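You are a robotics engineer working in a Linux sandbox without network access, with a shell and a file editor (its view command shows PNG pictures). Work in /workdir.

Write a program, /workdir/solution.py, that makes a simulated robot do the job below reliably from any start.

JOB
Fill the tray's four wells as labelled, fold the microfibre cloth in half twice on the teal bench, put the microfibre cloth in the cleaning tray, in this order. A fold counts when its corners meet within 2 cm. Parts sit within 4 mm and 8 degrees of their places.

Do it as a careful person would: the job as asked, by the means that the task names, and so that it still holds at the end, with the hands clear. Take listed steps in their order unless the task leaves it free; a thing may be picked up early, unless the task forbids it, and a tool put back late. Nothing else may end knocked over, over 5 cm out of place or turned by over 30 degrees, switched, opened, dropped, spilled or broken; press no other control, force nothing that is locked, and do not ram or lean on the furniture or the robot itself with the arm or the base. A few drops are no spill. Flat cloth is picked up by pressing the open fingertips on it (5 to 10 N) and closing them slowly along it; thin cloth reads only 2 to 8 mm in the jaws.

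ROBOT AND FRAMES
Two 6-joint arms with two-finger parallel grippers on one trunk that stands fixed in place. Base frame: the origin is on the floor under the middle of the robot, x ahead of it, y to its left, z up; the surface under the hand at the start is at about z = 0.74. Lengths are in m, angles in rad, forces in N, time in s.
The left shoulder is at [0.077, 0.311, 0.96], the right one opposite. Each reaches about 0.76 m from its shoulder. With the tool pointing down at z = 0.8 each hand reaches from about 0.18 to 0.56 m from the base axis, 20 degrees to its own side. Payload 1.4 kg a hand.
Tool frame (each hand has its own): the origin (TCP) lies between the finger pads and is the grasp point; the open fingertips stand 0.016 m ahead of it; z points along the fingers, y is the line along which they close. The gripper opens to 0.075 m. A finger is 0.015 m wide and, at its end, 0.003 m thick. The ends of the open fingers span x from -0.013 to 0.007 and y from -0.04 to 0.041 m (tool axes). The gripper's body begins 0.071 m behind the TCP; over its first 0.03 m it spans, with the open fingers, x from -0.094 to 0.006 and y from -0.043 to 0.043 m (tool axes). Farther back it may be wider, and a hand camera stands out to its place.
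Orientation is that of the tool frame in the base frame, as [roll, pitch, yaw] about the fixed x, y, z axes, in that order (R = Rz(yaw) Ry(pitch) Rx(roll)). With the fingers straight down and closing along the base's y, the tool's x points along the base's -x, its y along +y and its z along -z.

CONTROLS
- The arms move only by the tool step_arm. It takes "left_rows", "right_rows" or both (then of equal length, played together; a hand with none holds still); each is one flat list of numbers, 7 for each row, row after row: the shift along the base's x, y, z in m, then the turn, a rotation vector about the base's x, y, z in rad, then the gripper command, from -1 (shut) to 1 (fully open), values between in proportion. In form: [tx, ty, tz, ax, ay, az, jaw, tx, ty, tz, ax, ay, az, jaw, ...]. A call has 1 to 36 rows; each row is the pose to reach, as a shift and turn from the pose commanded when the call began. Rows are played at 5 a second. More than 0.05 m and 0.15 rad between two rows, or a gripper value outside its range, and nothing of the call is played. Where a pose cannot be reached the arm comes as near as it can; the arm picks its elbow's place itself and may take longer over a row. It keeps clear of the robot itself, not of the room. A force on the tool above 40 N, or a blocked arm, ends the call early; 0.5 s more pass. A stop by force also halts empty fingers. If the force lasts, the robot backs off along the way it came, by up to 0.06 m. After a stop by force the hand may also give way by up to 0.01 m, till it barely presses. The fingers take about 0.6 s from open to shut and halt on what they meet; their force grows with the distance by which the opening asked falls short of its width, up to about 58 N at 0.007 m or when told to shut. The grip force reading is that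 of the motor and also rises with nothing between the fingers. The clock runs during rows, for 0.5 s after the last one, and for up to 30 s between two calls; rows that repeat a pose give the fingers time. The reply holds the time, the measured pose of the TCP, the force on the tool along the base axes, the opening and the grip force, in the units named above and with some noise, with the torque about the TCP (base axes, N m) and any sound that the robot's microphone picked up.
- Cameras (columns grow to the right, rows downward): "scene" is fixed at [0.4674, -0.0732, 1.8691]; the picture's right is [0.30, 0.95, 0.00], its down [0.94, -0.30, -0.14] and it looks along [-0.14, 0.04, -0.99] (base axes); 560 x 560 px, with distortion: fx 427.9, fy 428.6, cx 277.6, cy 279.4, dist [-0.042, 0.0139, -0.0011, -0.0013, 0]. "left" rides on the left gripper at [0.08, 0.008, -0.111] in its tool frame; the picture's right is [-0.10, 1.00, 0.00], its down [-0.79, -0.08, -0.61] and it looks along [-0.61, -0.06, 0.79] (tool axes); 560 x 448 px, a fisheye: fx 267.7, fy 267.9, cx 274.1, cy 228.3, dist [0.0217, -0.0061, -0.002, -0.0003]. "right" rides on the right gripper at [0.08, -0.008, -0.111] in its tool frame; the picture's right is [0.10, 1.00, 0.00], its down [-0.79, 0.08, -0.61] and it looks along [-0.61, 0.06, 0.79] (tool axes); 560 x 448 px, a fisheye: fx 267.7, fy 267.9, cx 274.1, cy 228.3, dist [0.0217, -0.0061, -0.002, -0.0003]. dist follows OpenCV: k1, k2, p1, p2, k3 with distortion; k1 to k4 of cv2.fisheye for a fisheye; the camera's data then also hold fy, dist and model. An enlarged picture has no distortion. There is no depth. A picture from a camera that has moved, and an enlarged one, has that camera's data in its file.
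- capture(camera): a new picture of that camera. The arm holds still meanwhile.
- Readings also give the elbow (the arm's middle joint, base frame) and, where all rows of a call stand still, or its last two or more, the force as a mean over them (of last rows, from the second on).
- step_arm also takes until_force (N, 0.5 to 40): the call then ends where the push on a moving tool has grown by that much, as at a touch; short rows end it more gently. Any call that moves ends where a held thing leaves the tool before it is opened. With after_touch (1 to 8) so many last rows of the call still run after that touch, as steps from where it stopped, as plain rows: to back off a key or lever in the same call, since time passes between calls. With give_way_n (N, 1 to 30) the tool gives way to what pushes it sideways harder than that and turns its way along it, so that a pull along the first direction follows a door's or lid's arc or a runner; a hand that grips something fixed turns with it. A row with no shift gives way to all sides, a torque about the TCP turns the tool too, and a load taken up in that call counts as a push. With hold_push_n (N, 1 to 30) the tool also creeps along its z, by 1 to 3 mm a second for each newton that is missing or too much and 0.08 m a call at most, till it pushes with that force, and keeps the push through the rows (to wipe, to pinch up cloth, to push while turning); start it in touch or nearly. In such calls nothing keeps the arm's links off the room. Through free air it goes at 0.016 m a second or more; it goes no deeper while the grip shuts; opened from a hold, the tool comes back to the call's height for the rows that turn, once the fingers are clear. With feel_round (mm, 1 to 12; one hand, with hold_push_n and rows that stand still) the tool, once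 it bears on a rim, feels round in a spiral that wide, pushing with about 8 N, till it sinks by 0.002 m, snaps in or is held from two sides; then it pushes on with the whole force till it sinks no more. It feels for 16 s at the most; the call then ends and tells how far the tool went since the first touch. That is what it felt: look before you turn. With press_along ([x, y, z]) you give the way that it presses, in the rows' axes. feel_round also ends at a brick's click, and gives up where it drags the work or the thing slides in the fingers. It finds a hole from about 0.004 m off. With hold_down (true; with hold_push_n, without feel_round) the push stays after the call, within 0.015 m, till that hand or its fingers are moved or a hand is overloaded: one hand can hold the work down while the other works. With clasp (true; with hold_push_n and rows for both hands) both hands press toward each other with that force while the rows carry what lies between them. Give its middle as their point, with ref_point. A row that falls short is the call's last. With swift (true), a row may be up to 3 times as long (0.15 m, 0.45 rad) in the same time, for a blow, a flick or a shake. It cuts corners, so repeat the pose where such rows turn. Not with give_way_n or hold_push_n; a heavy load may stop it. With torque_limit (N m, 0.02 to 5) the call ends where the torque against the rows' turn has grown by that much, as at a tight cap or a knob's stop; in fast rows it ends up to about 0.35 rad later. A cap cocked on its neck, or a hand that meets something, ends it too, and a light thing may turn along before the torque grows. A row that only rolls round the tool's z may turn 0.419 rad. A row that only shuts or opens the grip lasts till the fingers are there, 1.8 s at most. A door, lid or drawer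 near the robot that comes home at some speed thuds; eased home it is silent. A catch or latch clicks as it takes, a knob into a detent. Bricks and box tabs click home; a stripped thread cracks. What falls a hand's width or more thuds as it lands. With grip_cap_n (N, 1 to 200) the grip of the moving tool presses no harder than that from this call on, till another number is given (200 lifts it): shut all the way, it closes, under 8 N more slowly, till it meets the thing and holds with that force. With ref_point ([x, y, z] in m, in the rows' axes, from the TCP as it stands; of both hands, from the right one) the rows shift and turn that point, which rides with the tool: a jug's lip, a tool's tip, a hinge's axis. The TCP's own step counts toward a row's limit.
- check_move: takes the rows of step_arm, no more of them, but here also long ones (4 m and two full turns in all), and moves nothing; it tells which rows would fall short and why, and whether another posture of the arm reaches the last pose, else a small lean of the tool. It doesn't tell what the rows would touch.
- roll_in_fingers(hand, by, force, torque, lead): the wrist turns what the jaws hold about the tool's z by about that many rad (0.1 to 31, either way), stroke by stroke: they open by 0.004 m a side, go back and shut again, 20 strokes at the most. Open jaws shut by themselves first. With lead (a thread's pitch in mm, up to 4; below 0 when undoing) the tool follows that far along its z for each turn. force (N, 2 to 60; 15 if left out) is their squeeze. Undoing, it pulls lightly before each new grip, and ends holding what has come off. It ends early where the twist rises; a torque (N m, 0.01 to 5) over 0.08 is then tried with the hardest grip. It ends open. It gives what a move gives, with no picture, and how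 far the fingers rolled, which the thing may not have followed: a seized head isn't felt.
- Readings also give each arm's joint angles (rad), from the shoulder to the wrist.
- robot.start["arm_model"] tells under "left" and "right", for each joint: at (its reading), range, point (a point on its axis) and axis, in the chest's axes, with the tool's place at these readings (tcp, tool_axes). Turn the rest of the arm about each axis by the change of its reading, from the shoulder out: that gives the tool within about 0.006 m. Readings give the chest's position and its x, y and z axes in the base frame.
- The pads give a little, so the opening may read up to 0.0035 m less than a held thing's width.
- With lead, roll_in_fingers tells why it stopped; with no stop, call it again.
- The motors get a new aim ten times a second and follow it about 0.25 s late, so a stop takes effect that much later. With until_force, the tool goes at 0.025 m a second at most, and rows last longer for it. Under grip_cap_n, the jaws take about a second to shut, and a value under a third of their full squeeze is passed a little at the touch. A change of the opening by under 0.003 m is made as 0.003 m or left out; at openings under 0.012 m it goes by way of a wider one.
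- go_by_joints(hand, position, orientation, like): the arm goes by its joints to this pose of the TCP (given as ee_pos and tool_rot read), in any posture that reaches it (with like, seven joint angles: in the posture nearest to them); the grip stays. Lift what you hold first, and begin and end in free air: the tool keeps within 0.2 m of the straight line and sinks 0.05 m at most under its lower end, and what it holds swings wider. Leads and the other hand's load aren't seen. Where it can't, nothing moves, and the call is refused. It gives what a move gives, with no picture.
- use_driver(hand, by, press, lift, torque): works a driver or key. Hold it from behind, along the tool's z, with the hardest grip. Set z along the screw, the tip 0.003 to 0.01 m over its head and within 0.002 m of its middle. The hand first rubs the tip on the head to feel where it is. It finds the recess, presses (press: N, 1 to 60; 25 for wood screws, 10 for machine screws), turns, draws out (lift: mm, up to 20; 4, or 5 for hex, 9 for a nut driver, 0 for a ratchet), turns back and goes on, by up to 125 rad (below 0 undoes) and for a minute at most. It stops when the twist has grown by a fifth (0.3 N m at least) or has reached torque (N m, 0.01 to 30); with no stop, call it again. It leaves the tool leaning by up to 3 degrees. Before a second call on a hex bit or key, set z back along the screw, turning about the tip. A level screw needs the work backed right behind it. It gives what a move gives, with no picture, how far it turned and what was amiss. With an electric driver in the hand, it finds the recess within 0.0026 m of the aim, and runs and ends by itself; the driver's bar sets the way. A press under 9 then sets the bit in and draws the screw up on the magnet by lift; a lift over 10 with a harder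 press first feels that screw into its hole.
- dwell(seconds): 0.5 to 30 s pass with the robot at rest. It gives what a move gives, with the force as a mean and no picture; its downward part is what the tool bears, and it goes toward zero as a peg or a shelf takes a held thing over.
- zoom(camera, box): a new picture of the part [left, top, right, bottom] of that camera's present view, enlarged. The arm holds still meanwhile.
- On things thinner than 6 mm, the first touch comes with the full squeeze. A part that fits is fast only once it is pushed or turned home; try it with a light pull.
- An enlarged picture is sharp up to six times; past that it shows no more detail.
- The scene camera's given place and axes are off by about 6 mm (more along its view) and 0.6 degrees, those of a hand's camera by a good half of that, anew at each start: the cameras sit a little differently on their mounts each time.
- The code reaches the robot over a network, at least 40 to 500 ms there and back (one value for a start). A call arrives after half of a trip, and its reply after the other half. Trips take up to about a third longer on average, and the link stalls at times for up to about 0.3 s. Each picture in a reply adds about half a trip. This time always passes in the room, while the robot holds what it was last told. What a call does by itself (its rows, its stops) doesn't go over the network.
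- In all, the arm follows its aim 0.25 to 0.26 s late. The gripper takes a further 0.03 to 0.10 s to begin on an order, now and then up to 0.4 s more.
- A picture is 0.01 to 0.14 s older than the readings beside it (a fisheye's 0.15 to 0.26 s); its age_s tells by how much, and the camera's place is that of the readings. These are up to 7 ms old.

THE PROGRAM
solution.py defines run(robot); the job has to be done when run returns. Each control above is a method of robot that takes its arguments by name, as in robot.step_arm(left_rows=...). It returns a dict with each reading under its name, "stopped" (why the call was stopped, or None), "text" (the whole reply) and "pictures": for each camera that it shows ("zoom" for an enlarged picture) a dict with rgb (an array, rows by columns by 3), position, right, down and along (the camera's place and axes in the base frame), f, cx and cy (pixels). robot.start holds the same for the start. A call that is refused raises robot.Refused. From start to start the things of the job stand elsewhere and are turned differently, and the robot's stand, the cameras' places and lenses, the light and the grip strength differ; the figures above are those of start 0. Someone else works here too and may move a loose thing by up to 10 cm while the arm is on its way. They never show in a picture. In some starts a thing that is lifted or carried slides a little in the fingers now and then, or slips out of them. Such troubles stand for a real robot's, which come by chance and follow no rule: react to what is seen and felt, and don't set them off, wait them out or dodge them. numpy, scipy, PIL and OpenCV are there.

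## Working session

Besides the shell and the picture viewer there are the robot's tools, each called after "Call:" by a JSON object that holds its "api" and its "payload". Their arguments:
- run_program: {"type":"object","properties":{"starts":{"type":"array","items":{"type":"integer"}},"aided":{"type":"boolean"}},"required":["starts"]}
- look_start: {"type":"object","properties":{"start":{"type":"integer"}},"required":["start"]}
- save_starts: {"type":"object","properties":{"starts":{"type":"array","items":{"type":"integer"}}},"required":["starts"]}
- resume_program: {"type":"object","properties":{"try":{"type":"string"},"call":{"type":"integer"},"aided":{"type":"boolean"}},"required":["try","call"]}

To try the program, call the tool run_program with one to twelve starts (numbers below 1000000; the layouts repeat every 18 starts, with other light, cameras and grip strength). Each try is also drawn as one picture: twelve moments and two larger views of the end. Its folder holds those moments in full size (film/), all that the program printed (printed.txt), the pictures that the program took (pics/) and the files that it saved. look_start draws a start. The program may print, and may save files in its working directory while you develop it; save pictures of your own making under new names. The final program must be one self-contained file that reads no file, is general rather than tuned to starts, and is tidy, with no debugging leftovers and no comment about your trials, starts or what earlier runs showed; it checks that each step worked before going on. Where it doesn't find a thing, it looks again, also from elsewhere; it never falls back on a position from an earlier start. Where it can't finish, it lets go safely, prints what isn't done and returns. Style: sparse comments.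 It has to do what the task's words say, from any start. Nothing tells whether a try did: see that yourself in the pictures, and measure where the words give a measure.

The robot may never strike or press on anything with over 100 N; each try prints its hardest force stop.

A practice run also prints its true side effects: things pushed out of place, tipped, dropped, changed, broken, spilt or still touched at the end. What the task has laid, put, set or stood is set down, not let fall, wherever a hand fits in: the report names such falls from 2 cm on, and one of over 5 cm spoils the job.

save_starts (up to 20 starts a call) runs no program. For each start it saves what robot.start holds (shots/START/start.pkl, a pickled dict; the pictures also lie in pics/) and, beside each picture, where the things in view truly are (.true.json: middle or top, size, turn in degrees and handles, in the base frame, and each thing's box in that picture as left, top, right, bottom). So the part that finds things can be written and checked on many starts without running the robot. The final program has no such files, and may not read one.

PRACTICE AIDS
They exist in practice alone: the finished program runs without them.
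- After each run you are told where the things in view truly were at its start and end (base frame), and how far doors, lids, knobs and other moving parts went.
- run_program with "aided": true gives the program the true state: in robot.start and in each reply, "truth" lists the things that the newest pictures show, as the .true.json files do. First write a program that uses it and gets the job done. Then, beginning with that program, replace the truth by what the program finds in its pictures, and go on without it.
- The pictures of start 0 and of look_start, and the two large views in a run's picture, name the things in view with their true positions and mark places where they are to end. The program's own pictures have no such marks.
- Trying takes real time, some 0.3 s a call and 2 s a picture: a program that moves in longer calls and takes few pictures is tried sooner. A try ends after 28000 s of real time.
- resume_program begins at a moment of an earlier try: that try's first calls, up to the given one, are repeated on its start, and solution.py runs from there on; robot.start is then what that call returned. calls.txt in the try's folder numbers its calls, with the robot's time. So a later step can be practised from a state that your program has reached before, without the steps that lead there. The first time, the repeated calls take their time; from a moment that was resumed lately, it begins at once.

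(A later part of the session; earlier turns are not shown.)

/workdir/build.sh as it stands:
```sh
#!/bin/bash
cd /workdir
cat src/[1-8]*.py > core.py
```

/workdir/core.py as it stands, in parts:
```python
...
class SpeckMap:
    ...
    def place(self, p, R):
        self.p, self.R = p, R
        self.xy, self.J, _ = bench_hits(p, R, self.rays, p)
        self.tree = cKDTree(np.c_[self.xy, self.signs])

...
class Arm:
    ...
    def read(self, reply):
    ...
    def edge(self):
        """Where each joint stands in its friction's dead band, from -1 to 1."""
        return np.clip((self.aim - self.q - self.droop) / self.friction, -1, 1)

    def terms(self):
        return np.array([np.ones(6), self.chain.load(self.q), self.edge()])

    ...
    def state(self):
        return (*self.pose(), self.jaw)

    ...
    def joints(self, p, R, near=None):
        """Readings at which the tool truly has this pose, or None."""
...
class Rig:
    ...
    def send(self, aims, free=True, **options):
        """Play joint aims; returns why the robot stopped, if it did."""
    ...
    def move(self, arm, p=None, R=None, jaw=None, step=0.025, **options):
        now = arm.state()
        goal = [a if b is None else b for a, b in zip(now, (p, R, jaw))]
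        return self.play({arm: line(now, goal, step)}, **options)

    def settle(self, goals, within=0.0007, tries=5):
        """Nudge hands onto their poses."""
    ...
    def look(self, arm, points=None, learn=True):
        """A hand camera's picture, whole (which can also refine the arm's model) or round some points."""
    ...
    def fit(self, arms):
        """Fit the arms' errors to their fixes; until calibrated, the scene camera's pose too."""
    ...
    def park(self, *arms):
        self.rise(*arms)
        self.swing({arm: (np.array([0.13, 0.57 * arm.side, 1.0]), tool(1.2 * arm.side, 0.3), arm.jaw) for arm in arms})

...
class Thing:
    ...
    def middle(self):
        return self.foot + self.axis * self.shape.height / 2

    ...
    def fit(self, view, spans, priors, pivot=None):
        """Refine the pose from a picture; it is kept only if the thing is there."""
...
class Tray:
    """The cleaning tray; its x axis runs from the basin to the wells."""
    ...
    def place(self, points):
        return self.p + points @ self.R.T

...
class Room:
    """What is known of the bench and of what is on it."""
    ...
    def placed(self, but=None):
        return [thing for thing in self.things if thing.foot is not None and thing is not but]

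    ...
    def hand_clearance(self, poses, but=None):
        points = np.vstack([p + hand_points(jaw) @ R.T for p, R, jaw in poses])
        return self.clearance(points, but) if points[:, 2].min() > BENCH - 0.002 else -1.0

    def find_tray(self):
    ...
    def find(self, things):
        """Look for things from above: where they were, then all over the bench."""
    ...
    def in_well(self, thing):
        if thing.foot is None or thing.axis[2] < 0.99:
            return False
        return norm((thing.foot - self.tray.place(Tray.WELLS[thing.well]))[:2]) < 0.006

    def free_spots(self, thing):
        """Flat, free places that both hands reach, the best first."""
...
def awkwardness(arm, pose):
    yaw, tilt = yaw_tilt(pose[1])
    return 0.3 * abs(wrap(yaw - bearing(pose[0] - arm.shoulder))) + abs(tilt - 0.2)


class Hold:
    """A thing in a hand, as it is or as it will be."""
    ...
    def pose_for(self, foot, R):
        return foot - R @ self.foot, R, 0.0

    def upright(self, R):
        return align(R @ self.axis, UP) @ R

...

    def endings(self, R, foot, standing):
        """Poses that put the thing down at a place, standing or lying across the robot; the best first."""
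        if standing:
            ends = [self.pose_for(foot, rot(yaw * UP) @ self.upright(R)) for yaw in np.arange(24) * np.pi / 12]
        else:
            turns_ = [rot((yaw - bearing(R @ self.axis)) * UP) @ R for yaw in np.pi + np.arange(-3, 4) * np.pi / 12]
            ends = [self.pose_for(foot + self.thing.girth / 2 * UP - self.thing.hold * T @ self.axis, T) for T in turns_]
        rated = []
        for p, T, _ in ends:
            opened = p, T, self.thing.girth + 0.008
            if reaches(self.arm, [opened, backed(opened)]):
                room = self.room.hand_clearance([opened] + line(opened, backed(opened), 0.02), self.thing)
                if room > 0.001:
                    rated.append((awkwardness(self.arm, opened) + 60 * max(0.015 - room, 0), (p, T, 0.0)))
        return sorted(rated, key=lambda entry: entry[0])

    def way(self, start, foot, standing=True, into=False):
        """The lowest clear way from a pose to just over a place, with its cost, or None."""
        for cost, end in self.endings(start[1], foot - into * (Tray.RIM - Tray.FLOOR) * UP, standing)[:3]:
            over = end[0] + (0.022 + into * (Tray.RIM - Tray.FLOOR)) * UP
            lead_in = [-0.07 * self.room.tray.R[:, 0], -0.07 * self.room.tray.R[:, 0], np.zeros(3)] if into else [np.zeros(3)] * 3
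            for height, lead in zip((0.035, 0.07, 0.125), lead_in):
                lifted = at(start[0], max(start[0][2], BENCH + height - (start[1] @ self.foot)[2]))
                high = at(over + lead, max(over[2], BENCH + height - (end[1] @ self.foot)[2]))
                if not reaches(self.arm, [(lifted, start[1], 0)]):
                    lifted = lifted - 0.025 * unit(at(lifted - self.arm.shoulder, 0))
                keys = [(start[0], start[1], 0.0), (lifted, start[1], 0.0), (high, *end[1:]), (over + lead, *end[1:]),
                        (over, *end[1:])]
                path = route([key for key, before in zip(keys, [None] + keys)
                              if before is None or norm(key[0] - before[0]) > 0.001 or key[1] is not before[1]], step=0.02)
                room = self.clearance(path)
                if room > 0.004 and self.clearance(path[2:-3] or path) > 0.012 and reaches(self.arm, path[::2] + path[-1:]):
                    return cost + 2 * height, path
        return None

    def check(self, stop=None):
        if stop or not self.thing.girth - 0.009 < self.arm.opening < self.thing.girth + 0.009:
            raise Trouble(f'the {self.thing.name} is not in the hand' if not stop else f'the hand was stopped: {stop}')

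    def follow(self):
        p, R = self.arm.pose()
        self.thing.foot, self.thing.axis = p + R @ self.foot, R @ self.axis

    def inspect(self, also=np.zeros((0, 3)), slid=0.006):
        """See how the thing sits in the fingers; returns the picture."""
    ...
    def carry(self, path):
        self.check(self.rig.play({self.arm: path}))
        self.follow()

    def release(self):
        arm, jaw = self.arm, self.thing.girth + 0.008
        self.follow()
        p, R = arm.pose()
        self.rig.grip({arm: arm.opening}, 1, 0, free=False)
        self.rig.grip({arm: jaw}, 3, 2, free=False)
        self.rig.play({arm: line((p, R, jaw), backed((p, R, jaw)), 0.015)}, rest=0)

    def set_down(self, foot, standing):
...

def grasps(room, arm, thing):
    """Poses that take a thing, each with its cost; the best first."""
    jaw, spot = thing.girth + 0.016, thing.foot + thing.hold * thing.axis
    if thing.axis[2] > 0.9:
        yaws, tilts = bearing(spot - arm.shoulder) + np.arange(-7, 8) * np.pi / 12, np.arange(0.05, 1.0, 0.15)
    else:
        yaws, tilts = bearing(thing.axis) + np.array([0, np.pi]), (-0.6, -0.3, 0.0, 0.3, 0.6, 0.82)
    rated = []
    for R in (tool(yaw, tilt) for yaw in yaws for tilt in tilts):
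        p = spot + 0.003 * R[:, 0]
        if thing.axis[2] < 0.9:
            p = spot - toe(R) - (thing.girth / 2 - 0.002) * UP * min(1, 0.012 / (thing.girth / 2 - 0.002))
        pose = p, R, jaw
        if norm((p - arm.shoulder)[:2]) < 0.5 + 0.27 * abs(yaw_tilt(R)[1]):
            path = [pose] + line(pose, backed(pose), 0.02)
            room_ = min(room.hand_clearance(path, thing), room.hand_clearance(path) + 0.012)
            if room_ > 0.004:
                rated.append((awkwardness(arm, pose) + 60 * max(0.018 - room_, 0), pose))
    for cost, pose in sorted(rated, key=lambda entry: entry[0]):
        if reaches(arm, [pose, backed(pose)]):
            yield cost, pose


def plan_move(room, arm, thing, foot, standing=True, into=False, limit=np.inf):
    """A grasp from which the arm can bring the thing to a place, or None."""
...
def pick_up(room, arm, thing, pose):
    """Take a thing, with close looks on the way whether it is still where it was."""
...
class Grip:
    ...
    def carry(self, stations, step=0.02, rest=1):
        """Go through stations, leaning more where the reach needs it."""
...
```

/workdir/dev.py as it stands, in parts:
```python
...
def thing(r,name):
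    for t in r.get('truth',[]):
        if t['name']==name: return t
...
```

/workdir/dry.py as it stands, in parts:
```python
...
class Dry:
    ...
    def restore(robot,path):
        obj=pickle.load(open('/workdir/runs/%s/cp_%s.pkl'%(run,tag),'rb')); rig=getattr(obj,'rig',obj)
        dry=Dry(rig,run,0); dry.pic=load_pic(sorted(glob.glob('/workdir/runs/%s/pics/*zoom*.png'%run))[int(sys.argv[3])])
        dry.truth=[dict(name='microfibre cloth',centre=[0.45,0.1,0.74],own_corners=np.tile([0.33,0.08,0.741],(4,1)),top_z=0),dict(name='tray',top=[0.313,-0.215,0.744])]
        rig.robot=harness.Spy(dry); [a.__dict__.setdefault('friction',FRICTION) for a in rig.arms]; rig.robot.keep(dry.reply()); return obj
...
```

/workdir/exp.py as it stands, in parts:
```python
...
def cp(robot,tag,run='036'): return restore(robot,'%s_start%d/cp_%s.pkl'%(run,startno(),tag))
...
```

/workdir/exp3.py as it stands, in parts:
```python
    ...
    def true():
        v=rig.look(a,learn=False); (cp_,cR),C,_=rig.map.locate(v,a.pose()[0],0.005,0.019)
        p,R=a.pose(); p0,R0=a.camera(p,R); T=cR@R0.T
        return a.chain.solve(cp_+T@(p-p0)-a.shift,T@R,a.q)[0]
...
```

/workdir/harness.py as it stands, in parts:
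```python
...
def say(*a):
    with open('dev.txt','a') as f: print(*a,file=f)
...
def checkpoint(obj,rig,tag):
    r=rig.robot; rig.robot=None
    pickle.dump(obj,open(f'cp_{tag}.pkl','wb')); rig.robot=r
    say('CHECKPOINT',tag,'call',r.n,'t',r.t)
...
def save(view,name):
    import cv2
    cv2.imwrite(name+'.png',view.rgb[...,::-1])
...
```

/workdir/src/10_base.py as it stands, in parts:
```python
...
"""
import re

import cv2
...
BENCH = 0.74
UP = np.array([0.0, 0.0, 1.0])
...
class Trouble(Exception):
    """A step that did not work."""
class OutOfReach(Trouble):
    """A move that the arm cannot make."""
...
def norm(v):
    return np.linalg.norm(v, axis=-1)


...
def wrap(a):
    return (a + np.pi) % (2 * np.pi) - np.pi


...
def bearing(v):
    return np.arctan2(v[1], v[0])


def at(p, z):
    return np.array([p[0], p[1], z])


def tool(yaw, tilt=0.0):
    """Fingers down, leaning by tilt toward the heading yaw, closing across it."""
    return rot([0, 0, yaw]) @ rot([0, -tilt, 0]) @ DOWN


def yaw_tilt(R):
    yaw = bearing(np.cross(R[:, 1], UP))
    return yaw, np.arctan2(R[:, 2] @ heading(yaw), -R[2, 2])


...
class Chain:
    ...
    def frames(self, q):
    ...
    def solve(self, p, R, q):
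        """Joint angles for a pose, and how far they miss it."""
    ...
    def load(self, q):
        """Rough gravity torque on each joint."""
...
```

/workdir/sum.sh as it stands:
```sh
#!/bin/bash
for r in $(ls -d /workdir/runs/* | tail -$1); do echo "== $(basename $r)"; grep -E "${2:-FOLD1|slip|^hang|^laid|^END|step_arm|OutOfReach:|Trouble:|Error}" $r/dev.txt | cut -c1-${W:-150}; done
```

```bash
cd /workdir; python - <<'E'
s=open('src/55_wells.py').read()
s=s.replace("np.arange(0.05, 1.0, 0.15)","np.arange(-0.25, 1.0, 0.15)")
s=s.replace("""    def endings(self, R, foot, standing):""","""    def endings(self, R, foot, standing, into):""")
s=s.replace("""                    rated.append((awkwardness(self.arm, opened) + 60 * max(0.015 - room, 0), (p, T, 0.0)))""",
"""                    blind = into * abs(wrap(yaw_tilt(T)[0] - bearing(self.room.tray.R[:, 0])))
                    rated.append((awkwardness(self.arm, opened) + 0.4 * blind + 60 * max(0.015 - room, 0), (p, T, 0.0)))""")
s=s.replace("(Tray.RIM - Tray.FLOOR) * UP, standing)[:3]","(Tray.RIM - Tray.FLOOR) * UP, standing, into)[:3]")
s=s.replace('''

def grasps(''','''
    def sight_well(self, span):
        """The well's mouth, seen in one picture with the thing in the fingers."""
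        tray = copy.copy(self.room.tray)
        view = self.inspect(tray.place(Tray.WELLS[[0, -1]] + [[0, -0.02, 0], [0, 0.03, 0]]), span)
        if not tray.fit(view, self.room.placed(), span, 0.004):
            raise Trouble('the tray is no longer where it was')
        self.room.tray = Tray(tray.p, bearing(tray.R[:, 0]))
        return tray.place(Tray.WELLS[self.thing.well]), view

    def insert(self):
        rig, arm = self.rig, self.arm
        rig.look(arm)
        mouth = self.sight_well(0.008)[0]
        for attempt in range(6):
            R = self.upright(arm.pose()[1])
            self.check(rig.move(arm, *self.pose_for(mouth + 0.004 * UP, R), step=0.006))
            rig.settle({arm: self.pose_for(mouth + 0.003 * UP, R)}, 0.001, 2)
            mouth = self.sight_well(0.003)[0]
            say('hover',np.round((self.thing.foot-mouth)*1e3,1),'tilt',np.round(np.degrees(self.thing.axis[:2]),1),'q',np.round(self.thing.quality,2))
            R = self.upright(arm.pose()[1])
            rig.settle({arm: self.pose_for(mouth + 0.0025 * UP, R)}, 0.0005, 4)
            self.follow(); say('settled',np.round((self.thing.foot-mouth)*1e3,1),'tilt',np.round(np.degrees(self.thing.axis[:2]),1))
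            self.check(rig.move(arm, *self.pose_for(mouth - 0.009 * UP, R), step=0.002, free=False))
            self.follow(); say('down',np.round((self.thing.foot-mouth)*1e3,1),'tilt',np.round(np.degrees(self.thing.axis[:2]),1),arm.force)
            if self.thing.foot[2] < mouth[2] - 0.004:
                break
            mouth, view = self.sight_well(0.003); save(view,'rim%d_%d'%(self.thing.well,attempt))
            say('  seen',np.round((self.thing.foot-mouth)*1e3,1),'tilt',np.round(np.degrees(self.thing.axis[:2]),1))
        else:
            raise Trouble(f'the {self.thing.name} does not go into its well')
        bottom = mouth - (Tray.RIM - Tray.FLOOR + 0.003) * UP
        self.check(rig.move(arm, *self.pose_for(bottom, R), step=0.004, free=False))
        self.follow(); say('bottom',np.round((self.thing.foot-mouth)*1e3,1),'tilt',np.round(np.degrees(self.thing.axis[:2]),1),arm.force)
        self.release()
        self.thing.foot, self.thing.axis = at(mouth, BENCH + Tray.FLOOR), UP


def grasps(''')
s+='''

def bring(room, arm, thing, pose, foot, standing=True, into=False):
    hold = pick_up(room, arm, thing, pose)
    say('picked',thing.name,arm.name,'open %.1f'%(arm.opening*1e3),'grip',arm.grip,'seat',np.round(hold.foot*1e3,1),np.round(np.degrees(hold.axis),1))
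    way = hold.way(arm.state(), foot, standing, into)
    if way is None:
        raise Trouble(f'there is no free way for the {thing.name}')
    hold.carry(way[1])
    if into:
        checkpoint(hold,room.rig,'w%d'%thing.well)
        hold.insert()
    else:
        hold.set_down(foot, standing)
    say('seat',np.round(hold.foot*1e3,1),np.round(np.degrees(hold.axis),1))


def advance(room, thing):
    """Bring a thing into its well, or else to where the right hand can take it there."""
    left, right = room.rig.arms
    well = room.tray.place(Tray.WELLS[thing.well])
    pose = plan_move(room, right, thing, well, into=True, limit=1.6)
    if pose:
        return bring(room, right, thing, pose, well, into=True)
    spots = room.free_spots(thing)
    for standing in (True, False)[:1 + (thing.axis[2] < 0.9)]:
        for spot in spots:
            for arm in sorted(room.rig.arms, key=lambda arm: norm(thing.foot - arm.shoulder)):
                pose = plan_move(room, arm, thing, spot, standing)
                if pose:
                    return bring(room, arm, thing, pose, spot, standing)
    raise OutOfReach(f'no hand can take the {thing.name}')
'''
open('src/55_wells.py','w').write(s)
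s=open('src/10_base.py').read().replace("import re\n","import copy\nimport re\n"); open('src/10_base.py','w').write(s)
open('build.sh','w').write('#!/bin/bash\ncd /workdir\n(cat src/10_base.py; echo "from harness import say,save,checkpoint"; cat src/[2-8]*.py) > core.py\n')
E
./build.sh; cat > t6.py <<'E'
from core import *
import pickle,glob,json,time
rig=pickle.load(open('runs/127_start221/cp_cal.pkl','rb')); room=Room(rig); L,Rr=rig.arms; n=10
T={t['name']:t for t in json.load(open(glob.glob(f'shots/{n}/pics/*scene.true.json')[0]))['things']}
room.tray=Tray(T['cleaning tray']['centre'],0); th=room.things[2]; th.foot=at(T[th.name]['centre'],BENCH)
for c,pose in list(grasps(room,L,th))[:8]: print(round(c,2),np.degrees(yaw_tilt(pose[1])).round(),room.hand_clearance([pose],th), Hold(room,L,th,pose).way(pose,np.array([0.4,0,BENCH])) is not None)
for t in (-0.4,-0.25,-0.1,0.05,0.2):
    print(t,[L.joints(th.foot+0.046*UP,tool(y,t)) is not None for y in (-1.2,-0.6,0,0.6,1.2,1.8,2.4)],[round(room.hand_clearance([(th.foot+0.046*UP,tool(y,t),0.06)],th),3) for y in (-1.2,-0.6,0,0.6,1.2,1.8,2.4)])
E
python t6.py
```

```text
0.49 [19. -6.] 0.016147622931832584 True
0.57 [ 4. -6.] 0.016147622931832584 True
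0.61 [  4. -14.] 0.022668017075240715 True
0.65 [-11.  -6.] 0.016147622931832584 True
0.69 [-11. -14.] 0.01917296120368439 True
0.72 [ 19. -14.] 0.01490074637998956 True
1.0 [-26.  -6.] 0.011681133708547814 True
1.0 [ 34. -14.] 0.008843948340464342 True
-0.4 [True, True, True, True, True, True, True] [np.float64(-0.005), np.float64(0.01), np.float64(0.026), np.float64(0.01), np.float64(-0.005), np.float64(-0.017), np.float64(-0.039)]
-0.25 [True, True, True, True, True, True, True] [np.float64(-0.009), np.float64(0.011), np.float64(0.024), np.float64(0.011), np.float64(-0.009), np.float64(-0.021), np.float64(-0.039)]
-0.1 [True, True, True, True, True, True, True] [np.float64(-0.012), np.float64(0.007), np.float64(0.016), np.float64(0.007), np.float64(-0.012), np.float64(-0.019), np.float64(-0.038)]
0.05 [True, True, True, True, True, True, True] [np.float64(-0.015), np.float64(-0.0), np.float64(0.004), np.float64(-0.0), np.float64(-0.015), np.float64(-0.017), np.float64(-0.036)]
0.2 [True, True, True, True, True, True, True] [np.float64(-0.018), np.float64(-0.007), np.float64(-0.013), np.float64(-0.013), np.float64(-0.018), np.float64(-0.02), np.float64(-0.034)]
```

```bash
cd /workdir; cat > exp5.py <<'E'
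import sys; sys.path.insert(0,'/workdir')
from exp import *
def truth(rig,th):
    t=rig.robot.truth.get(th.name); return 'true %s tilt %s'%(np.round(np.array(t['centre'])*1e3).astype(int),t.get('tilt')) if t else '-'
def fill(room,things):
    rig=room.rig
    for th in things:
        for k in range(5):
            rig.park(*[a for a in rig.arms if norm(a.pose()[0]-[0.13,0.57*a.side,1.0])>0.05] or [rig.left])
            room.find([t for t in room.things if t is th or not room.in_well(t)]); say('==',th.name,np.round(th.middle()*1e3).astype(int),th.axis,truth(rig,th),'t',rig.robot.t)
            if room.in_well(th): break
            checkpoint(room,rig,'%d%d'%(th.well,k))
            try: advance(room,th)
            except Trouble as e: say('TROUBLE',e); return
E
cat > solution.py <<'E'
import sys; sys.path.insert(0,'/workdir')
from exp5 import *
@guarded
def run(robot):
    rig=cp(robot,'cal','127'); room=Room(rig); room.find_tray(); fill(room,room.things)
E
```

```text
(no output)
```

Call:
{"api": "resume_program", "payload": {"try": "127_start221", "call": 34, "aided": true}}

```text
start 221: the program ran to its end; ended at 51 s after 4 calls; force stops 0; side effects: none; picture: runs/128_start221/film.png
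truly, at the start (base frame, m): air blower middle [0.613, 0.305, 0.792], turned -54.0 degrees; screen cleaner middle [0.427, 0.417, 0.794], turned 116.0 degrees; dust brush middle [0.452, 0.228, 0.781], turned 15.0 degrees; swab tube middle [0.479, 0.302, 0.779], turned -125.0 degrees; microfibre cloth middle [0.51, 0.041, 0.742], its own corners [[0.321, 0.159, 0.741], [0.388, -0.146, 0.741], [0.699, -0.074, 0.741], [0.63, 0.223, 0.741]], 99% lying open; teal bench top [0.598, -0.275, 0.74], turned -90.0 degrees; tray top [0.413, -0.265, 0.744], turned -90.0 degrees; cleaning tray middle [0.45, -0.265, 0.754], turned -90.0 degrees
truly, at the end (base frame, m): air blower middle [0.613, 0.305, 0.792], turned -54.0 degrees; screen cleaner middle [0.427, 0.417, 0.794], turned 116.0 degrees; dust brush middle [0.452, 0.228, 0.781], turned 15.0 degrees; swab tube middle [0.479, 0.302, 0.779], turned -125.0 degrees; microfibre cloth middle [0.51, 0.041, 0.742], its own corners [[0.321, 0.159, 0.741], [0.388, -0.146, 0.741], [0.699, -0.074, 0.741], [0.63, 0.223, 0.741]], 99% lying open; teal bench top [0.598, -0.275, 0.74], turned -90.0 degrees; tray top [0.413, -0.265, 0.744], turned -90.0 degrees; bridge bar middle [0.314, -0.665, 0.745], turned -90.0 degrees; thumb nut middle [0.37, -0.665, 0.747], turned 0.0 degrees; white phone middle [0.383, -0.54, 0.745], turned -90.0 degrees; thumb nut middle [0.428, -0.665, 0.747], turned 0.0 degrees; pressure plate middle [0.383, -0.79, 0.748], turned -90.0 degrees
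```

```bash
cd /workdir; W=220 ./sum.sh 1 "."
```

```text
== 128_start221
; say('==',th.name,np.round(th.middle()*1e3).astype(int),th.axis,truth(rig,th),'t',rig.robot.t)
    ~~~~~~~~~^^^^^^^^^^^^^^^^^^^^^^^^^^^^^^^^^^^^^^^^^^^^^^^^^^^^^^^^^^^^
  File "/workdir/core.py", line 1099, in find
    areas = [np.vstack(known)] * bool(known) + [[x, y, BENCH] + square for y in (0.33, 0, -0.33) for x in (0.36, 0.66)]
             ~~~~~~~~~^^^^^^^
    return _nx.concatenate(arrs, 0, dtype=dtype, casting=casting)
           ~~~~~~~~~~~~~~~^^^^^^^^^^^^^^^^^^^^^^^^^^^^^^^^^^^^^^^
ValueError: need at least one array to concatenate
```

```bash
cd /workdir; python - <<'E'
s=open('src/50_room.py').read()
s=s.replace("""        areas = [np.vstack(known)] * bool(known) + [[x, y, BENCH] + square for y in (0.33, 0, -0.33) for x in (0.36, 0.66)]
""","""        areas = [[x, y, BENCH] + square for y in (0.33, 0, -0.33) for x in (0.36, 0.66)]
        if known:
            areas.insert(0, np.vstack(known))
""")
open('src/50_room.py','w').write(s)
E
./build.sh
```

```text
(no output)
```

Call:
{"api": "resume_program", "payload": {"try": "127_start221", "call": 34, "aided": true}}

```text
start 221: the program ran to its end; ended at 212 s after 96 calls; force stops 0; side effects: none; picture: runs/129_start221/film.png
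truly, at the start (base frame, m): air blower middle [0.613, 0.305, 0.792], turned -54.0 degrees; screen cleaner middle [0.427, 0.417, 0.794], turned 116.0 degrees; dust brush middle [0.452, 0.228, 0.781], turned 15.0 degrees; swab tube middle [0.479, 0.302, 0.779], turned -125.0 degrees; microfibre cloth middle [0.51, 0.041, 0.742], its own corners [[0.321, 0.159, 0.741], [0.388, -0.146, 0.741], [0.699, -0.074, 0.741], [0.63, 0.223, 0.741]], 99% lying open; teal bench top [0.598, -0.275, 0.74], turned -90.0 degrees; tray top [0.413, -0.265, 0.744], turned -90.0 degrees; cleaning tray middle [0.45, -0.265, 0.754], turned -90.0 degrees
truly, at the end (base frame, m): air blower middle [0.613, 0.305, 0.792], turned -54.0 degrees; screen cleaner middle [0.427, 0.417, 0.794], turned 116.0 degrees; dust brush middle [0.452, 0.228, 0.781], turned 15.0 degrees; swab tube middle [0.56, -0.345, 0.783], turned 131.0 degrees; microfibre cloth middle [0.51, 0.041, 0.742], its own corners [[0.321, 0.159, 0.741], [0.388, -0.146, 0.741], [0.699, -0.074, 0.741], [0.63, 0.223, 0.741]], 99% lying open; teal bench top [0.598, -0.275, 0.74], turned -90.0 degrees; tray top [0.413, -0.265, 0.744], turned -90.0 degrees; bridge bar middle [0.314, -0.665, 0.745], turned -90.0 degrees; thumb nut middle [0.37, -0.665, 0.747], turned 0.0 degrees; white phone middle [0.383, -0.54, 0.745], turned -90.0 degrees; thumb nut middle [0.428, -0.665, 0.747], turned 0.0 degrees; pressure plate middle [0.383, -0.79, 0.748], turned -90.0 degrees
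```

```bash
cd /workdir; W=220 ./sum.sh 1 "."
```

```text
== 129_start221
== swab tube [480 302 779] [0. 0. 1.] true [479 302 779] tilt 0 t 50.8
CHECKPOINT 00 call 6 t 50.8
picked swab tube left open 17.1 grip 15.7 seat [ 6.6  0.7 53.5] [-11.3  -0.5 -56.2]
seat [ 5.   0.6 53.5] [-10.3   0.2 -56.4]
== swab tube [299  -2 779] [0. 0. 1.] true [300  -2 779] tilt 0 t 103.8
CHECKPOINT 01 call 28 t 103.8
picked swab tube right open 17.1 grip 17.2 seat [ 6.7 -1.5 53. ] [-11.3   0.6 -56.2]
CHECKPOINT w0 call 37 t 131.4
hover [-2.5  1.1  0.8] tilt [-0.1 -0.4] q [0.74 0.65]
settled [ 0.9 -0.1  1.3] tilt [-0.8 -0.2]
down [ 4.6  0.7 -0.1] tilt [-1.2 -0.2] [-6.7  0.   0.7]
  seen [5.7 0.1 0.6] tilt [-1.9 -0.1]
hover [2.5 0.8 2.9] tilt [-0.5 -0.5] q [0.74 0.7 ]
settled [-0.6 -0.   2. ] tilt [ 0.4 -0.2]
down [ 2.4 -0.6  0. ] tilt [-0.3  0.1] [ 0.3 -0.1  5.5]
  seen [ 2.2 -0.4  0.7] tilt [-0.4  0.1]
hover [-2.6 -1.3  1.2] tilt [1.8 0.3] q [0.76 0.64]
settled [-1.2  0.7  4.5] tilt [ 0.8 -0.2]
down [ 3.6 -0.7  1.1] tilt [-0.9  0.1] [ 6.7 -0.3  3.4]
  seen [ 5.6 -1.1  0.6] tilt [-2.1  0.3]
hover [ 1.7 -1.1  4.2] tilt [-0.4  0.1] q [0.74 0.68]
settled [-0.3  0.6  1.1] tilt [ 0.3 -0.7]
down [ 1.6 -0.3  0.7] tilt [-0.4 -0.2] [ 7.3 -1.7  2.5]
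  seen [ 1.6 -0.   0.5] tilt [-0.4 -0.3]
hover [-3.2 -0.5  1.9] tilt [1.9 0.2] q [0.73 0.6 ]
settled [-2.6  0.1  2.1] tilt [1.2 0.5]
down [-2.3  1.  -5.4] tilt [ 0.7 -0.2] [ 6.  -1.2 -0.2]
bottom [ -2.3   0.8 -19. ] tilt [ 0.3 -0.1] [ 1.3 -0.3  2.7]
seat [ 9.1  0.4 51.6] [-12.6  -0.  -55.9]
== swab tube [780 525 749] [0.1305 0.9914 0.    ] true [ 560 -345  783] tilt 0 t 204.3
CHECKPOINT 02 call 95 t 204.3
TROUBLE no hand can take the swab tube
```

```bash
cd /workdir; cat >> exp5.py <<'E'
def show(h,mouth,tag):
    h.follow(); a=h.arm; say(tag,np.round((h.thing.foot-mouth)*1e3,1),'tilt',np.round(np.degrees(h.thing.axis[:2]),1),'edge',np.round(a.edge(),1),'F',a.force)
def feel_test(h,offs=((2,0),(-2,1.5),(0,-2.5))):
    rig,arm=h.rig,h.arm; rig.look(arm); mouth=h.sight_well(0.008)[0]
    for o in offs:
        R=h.upright(arm.pose()[1]); g=mouth+np.r_[o,0]/1000
        rig.move(arm,*h.pose_for(g+0.004*UP,R),step=0.006); rig.settle({arm:h.pose_for(g+0.002*UP,R)},0.001,2); mouth=h.sight_well(0.003)[0]; show(h,mouth,'hover'); s0=h.foot
        t=rig.robot.t; stop=rig.send({arm:[(arm.aim,arm.jaw)]*3},hold_push_n=6,feel_round=4,press_along=[0,0,-1]); say(stop,rig.robot.t-t); arm.aim=arm.q.copy(); show(h,mouth,'felt')
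        m0=mouth; mouth=h.sight_well(0.003)[0]; show(h,mouth,'seen'); say('tray moved',np.round((mouth-m0)*1e3,1),'seat',np.round((h.foot-s0)*1e3,1))
        rig.move(arm,at(arm.pose()[0],h.pose_for(mouth+0.01*UP,R)[0][2]),step=0.006)
def arc_miss(h,mouth,depth=0.0005):
    arm=h.arm; q=arm.q+(arm.terms()*arm.errors[:18].reshape(3,6)).sum(0); p,R,pts,axes=arm.chain.frames(q); foot=p+R@h.foot
    J=np.cross(axes,foot-pts); foot=foot+arm.shift; way=J[1]/J[1][2]
    flat=lambda v: v[...,:2]-v[...,2:]*way[:2]
    return flat(mouth-depth*UP-foot),flat(J).T,J[1][2],foot[2]-mouth[2]
def arc_test(h,n=3):
    rig,arm=h.rig,h.arm; rig.look(arm); mouth=h.sight_well(0.008)[0]
    for _ in range(n):
        R=h.upright(arm.pose()[1])
        rig.move(arm,*h.pose_for(mouth+0.005*UP,R),step=0.006); rig.settle({arm:h.pose_for(mouth+0.004*UP,R)},0.0015,2)
        rig.send({arm:[(arm.q+arm.droop,arm.jaw)]*2},free=False)
        for look in range(3):
            mouth=h.sight_well(0.003)[0]; show(h,mouth,'hover'); miss,A,dz,z=arc_miss(h,mouth); say('  miss',np.round(miss*1e3,1))
            if norm(miss)<0.0004: break
            for k in range(5):
                miss,A,dz,z=arc_miss(h,mouth)
                if k: say('    ',np.round(miss*1e3,1),np.round(arm.edge(),1))
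                if norm(miss)<0.0003: break
                step=np.zeros(6); step[3:5]=np.linalg.solve(A[:,3:5],miss); step[np.abs(step)<0.0007]=0
                slack=np.sign(step)-arm.edge()*(step!=0)
                rig.send({arm:[(arm.aim+step+slack*(0.9*arm.friction-arm.errors[12:18]),arm.jaw)]*2},free=False)
        miss,A,dz,z=arc_miss(h,mouth); d=np.zeros(6); d[1]=-(z+0.006)/dz; lead=np.zeros(6); lead[1]=(np.sign(d[1])-arm.edge()[1])*arm.friction[1]
        rig.send({arm:[(arm.aim+lead*min(1,0.7+0.15*k)+d*min(1,k/6),arm.jaw) for k in range(9)]},free=False); show(h,mouth,'down')
        mouth=h.sight_well(0.003)[0]; show(h,mouth,'seen')
        rig.move(arm,at(arm.pose()[0],h.pose_for(mouth+0.012*UP,R)[0][2]),step=0.006)
E
cat > solution.py <<'E'
import sys; sys.path.insert(0,'/workdir')
from exp5 import *
@guarded
def run(robot):
    h=restore(robot,'129_start221/cp_w0.pkl'); arc_test(h); feel_test(h)
E
```

```text
(no output)
```

Call:
{"api": "resume_program", "payload": {"try": "129_start221", "call": 71, "aided": true}}

```text
start 221: the program ran to its end; ended at 242 s after 81 calls; force stops 0; side effects: ct swabs is still touched; picture: runs/130_start221/film.png
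truly, at the start (base frame, m): air blower middle [0.613, 0.305, 0.792], turned -54.0 degrees; screen cleaner middle [0.427, 0.417, 0.794], turned 116.0 degrees; dust brush middle [0.452, 0.228, 0.781], turned 15.0 degrees; swab tube middle [0.479, 0.302, 0.779], turned -125.0 degrees; microfibre cloth middle [0.51, 0.041, 0.742], its own corners [[0.321, 0.159, 0.741], [0.388, -0.146, 0.741], [0.699, -0.074, 0.741], [0.63, 0.223, 0.741]], 99% lying open; teal bench top [0.598, -0.275, 0.74], turned -90.0 degrees; tray top [0.413, -0.265, 0.744], turned -90.0 degrees; cleaning tray middle [0.45, -0.265, 0.754], turned -90.0 degrees
truly, at the end (base frame, m): air blower middle [0.613, 0.305, 0.792], turned -54.0 degrees; screen cleaner middle [0.427, 0.417, 0.794], turned 116.0 degrees; dust brush middle [0.452, 0.228, 0.781], turned 15.0 degrees; swab tube middle [0.561, -0.346, 0.783], turned 128.0 degrees; microfibre cloth middle [0.51, 0.041, 0.742], its own corners [[0.321, 0.159, 0.741], [0.388, -0.146, 0.741], [0.699, -0.074, 0.741], [0.63, 0.223, 0.741]], 99% lying open; teal bench top [0.598, -0.275, 0.74], turned -90.0 degrees; tray top [0.413, -0.265, 0.744], turned -90.0 degrees; cleaning tray middle [0.45, -0.265, 0.754], turned -90.0 degrees; green pad middle [0.523, -0.5, 0.744], turned 0.0 degrees; white phone middle [0.383, -0.54, 0.745], turned -90.0 degrees; leaflet middle [0.767, -0.665, 0.873], turned -90.0 degrees
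```

```bash
cd /workdir; W=330 ./sum.sh 1 "."
```

```text
== 130_start221
hover [ 0.2 -1.3  1.5] tilt [0.2 0.2] edge [-0.3  0.1 -0.1 -0.   0.1  0. ] F [-2.2  0.7 -0.2]
  miss [0.6 1.2]
     [0.2 0.3] [-0.2  0.1 -0.1 -0.9 -0.7  0. ]
     [-0.1 -1.4] [-0.1  0.1 -0.1 -0.9 -0.5  0.1]
     [-0.2 -1.6] [-0.2  0.   0.  -0.9  1.   0. ]
     [-0.8  0.1] [-0.2  0.1 -0.2 -0.7  1.   0. ]
hover [1.8 0.4 1.3] tilt [-0.1 -0.5] edge [-0.2  0.1 -0.1  0.9  1.   0. ] F [ 2.6 -0.3  0.3]
  miss [-1.1 -0.5]
     [-0.9 -0.6] [-0.2  0.  -0.1  1.   1.   0. ]
     [-0.8 -0.6] [-0.2  0.1 -0.1  1.   1.   0. ]
     [-0.4  1.4] [-0.2  0.1 -0.1  1.   1.   0. ]
     [1.3 0. ] [-0.3  0.  -0.1  1.  -0.9 -0. ]
hover [-2.5  0.6  1.3] tilt [ 2.3 -0.7] edge [-0.2  0.1 -0.1 -0.7 -0.7  0. ] F [ 0.2 -0.4 -0.1]
  miss [ 3.2 -0.7]
     [-0.4 -0.2] [-0.2  0.1 -0.2 -0.9  1.   0.2]
     [-2.6  0.1] [-0.2  0.1 -0.2  1.   1.   0. ]
     [-1.  -0.2] [-0.3  0.2 -0.4  1.   1.   0. ]
     [1.  0.5] [-0.2  0.   0.   1.   1.  -0. ]
down [0.2 1.1 0.3] tilt [ 1.9 -0.8] edge [-0.2  1.   0.1 -0.8 -0.6 -0.1] F [-8.3  1.3  3.9]
seen [3.  0.7 0.6] tilt [-0.2 -0.5] edge [-0.2  1.   0.1 -0.8 -0.6 -0.1] F [-8.3  1.3  3.9]
hover [-2.7  1.1  2. ] tilt [ 1.6 -0.4] edge [ 0.   0.  -0.1 -0.   0.  -0.1] F [ 5.5 -0.9  0. ]
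  miss [ 3.7 -1.1]
     [0.8 0.5] [ 0.  -0.1  0.2 -1.   0.8 -0.1]
     [-0.7  0.6] [-0.  -0.   0.  -1.  -1.  -0.1]
     [ 0.6 -0.5] [-0.  -0.1  0.1  0.7 -1.  -0.1]
     [ 1.2 -0.3] [-0.   0.  -0.1 -0.9  0.9 -0.2]
hover [ 3.3 -1.   2.5] tilt [-0.9  0.3] edge [-0.   0.1 -0.1 -1.   0.8 -0.1] F [0.6 0.5 0.2]
  miss [-2.1  0.8]
     [-1.4  0.4] [-0.1 -0.1  0.2  0.7 -1.  -0.2]
     [-1.   0.1] [-0.   0.1 -0.1  1.  -0.9 -0.1]
     [ 2.2 -0.5] [-0.   0.   0.   0.9 -0.8 -0.2]
     [ 2.2 -0.2] [-0.1 -0.   0.2 -1.   0.8 -0.1]
hover [ 3.7 -0.2  3. ] tilt [-0.8  0.2] edge [-0.1  0.2 -0.3 -0.6  0.7 -0.2] F [ 4.7 -0.4 -0.1]
  miss [-2.3  0.1]
     [-1.4  0.3] [-0.1 -0.   0.2  0.7  0.7 -0.2]
     [ 3.1 -0.4] [-0.1 -0.1  0.4  0.4 -0.9 -0.1]
     [ 2.8 -0.6] [-0.1 -0.1  0.4 -1.  -0.9 -0.1]
     [-0.4 -0.3] [-0.2 -0.   0.4 -1.   0.8 -0.1]
down [ 0.2 -2.   3. ] tilt [-0.1  0.5] edge [-0.1  1.  -0.   0.7  0.7 -0.2] F [-3.   1.   0.6]
seen [ 0.1 -1.7  3.5] tilt [-0.2  0.6] edge [-0.1  1.  -0.   0.7  0.7 -0.2] F [-3.   1.   0.6]
hover [-1.3  0.7  5.2] tilt [0.3 0.1] edge [-0.2 -0.   0.1 -0.  -0.1 -0.1] F [-1.6 -1.1  0.4]
  miss [ 3.5 -0.8]
     [ 1.9 -0.3] [-0.2 -0.1  0.2 -1.   0.9  0. ]
     [0.9 0.3] [-0.1 -0.   0.1 -1.   0.9 -0.1]
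     [-3.1  0.3] [-0.3 -0.1  0.2 -0.9 -1.  -0. ]
     [-2.5  0.4] [-0.1 -0.   0.1  1.  -0.9 -0.1]
hover [1.3 1.  5.2] tilt [-0.2 -0.1] edge [-0.1 -0.   0.2  1.  -0.7 -0. ] F [-2.9  0.  -0.2]
  miss [ 0.9 -1.2]
     [ 1.7 -0.4] [-0.1 -0.1  0.3 -1.   0.9 -0.1]
     [-1.5  1. ] [-0.1 -0.1  0.3 -0.8  0.8 -0.1]
     [-1.5 -0.5] [-0.2 -0.   0.2  1.  -0.8  0. ]
     [ 0.5 -0.6] [-0.2 -0.   0.1  1.   0.9 -0.1]
hover [ 2.4 -1.6  4. ] tilt [-0.3  0.7] edge [-0.2  0.1 -0.4 -0.4  0.8  0. ] F [ 4.8 -0.4  0.4]
  miss [-0.7  1.5]
     [-0.6  0.7] [-0.2  0.1 -0.3  0.9 -1.  -0.1]
     [-0.   0.3] [-0.2  0.  -0.3  1.  -1.   0. ]
down [-1.4  1.5 -3.4] tilt [0.8 0. ] edge [-0.3  1.  -0.   0.8 -0.8 -0. ] F [-4.2 -0.3 -0.5]
seen [ 0.6  0.2 -3.7] tilt [-0.1  0.6] edge [-0.3  1.  -0.   0.8 -0.8 -0. ] F [-4.2 -0.3 -0.5]
hover [-2.8  0.  -0. ] tilt [ 1.7 -0.1] edge [-0.9  1.   0.1  0.9  0.8  0.9] F [-5.1  0.5  0. ]
   [80 step_arm t=241.2] ['the right tool went since the first touch: [-0.0001, -0.0001, -0.0003]']
None 20.5
felt [ -2.1  -1.8 -24.6] tilt [1.7 0. ] edge [-0.  -0.2  0.6 -0.4  0.1  0.3] F [-1.6  0.   7.7]
=restore(robot,'129_start221/cp_w0.pkl'); arc_test(h); feel_test(h)
                                                            ~~~~~~~~~^^^
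  File "/workdir/exp5.py", line 23, in feel_test
    m0=mouth; mouth=h.sight_well(0.003)[0]; show(h,mouth,'seen'); say('tray moved',np.round((mouth-m0)*1e3,1),'seat',np.round((h.foot-s0)*1e3,1))
                    ~~~~~~~~~~~~^^^^^^^
  File "/workdir/core.py", line 1275, in sight_well
    view = self.inspect(tray.place(Tray.WELLS[[0, -1]] + [[0, -0.02, 0], [0, 0.03, 0]]), span)
  File "/workdir/core.py", line 1245, in inspect
    raise Trouble(f'the {self.thing.name} does not sit in the fingers')
core.Trouble: the swab tube does not sit in the fingers
```

```bash
cd /workdir; cat src/10_base.py src/20_cam.py src/30_arm.py
```

```text
"""Fill the tray's wells, fold the cloth twice and lay it in the tray.

The scene camera maps the specks in the bench top. The hand cameras find themselves
on that map, which gives each arm's joint errors; all moves are planned in true poses.
"""
import copy
import re

import cv2
import numpy as np
from scipy import ndimage
from scipy.optimize import least_squares
from scipy.spatial import ConvexHull, cKDTree
from scipy.spatial.transform import Rotation

BENCH = 0.74
UP = np.array([0.0, 0.0, 1.0])
DOWN = np.diag([-1.0, 1.0, -1.0])
OPEN = 0.075
TIP = 0.016
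JOINTS = [0, 1, 3, 4, 5, 6]


class Trouble(Exception):
    """A step that did not work."""


class OutOfReach(Trouble):
    """A move that the arm cannot make."""


# ---------------------------------------------------------------- geometry

def rot(v):
    return cv2.Rodrigues(np.asarray(v, float))[0]


def rotvec(R):
    return Rotation.from_matrix(R).as_rotvec()


def nearest_rotation(M):
    u, _, v = np.linalg.svd(np.asarray(M, float))
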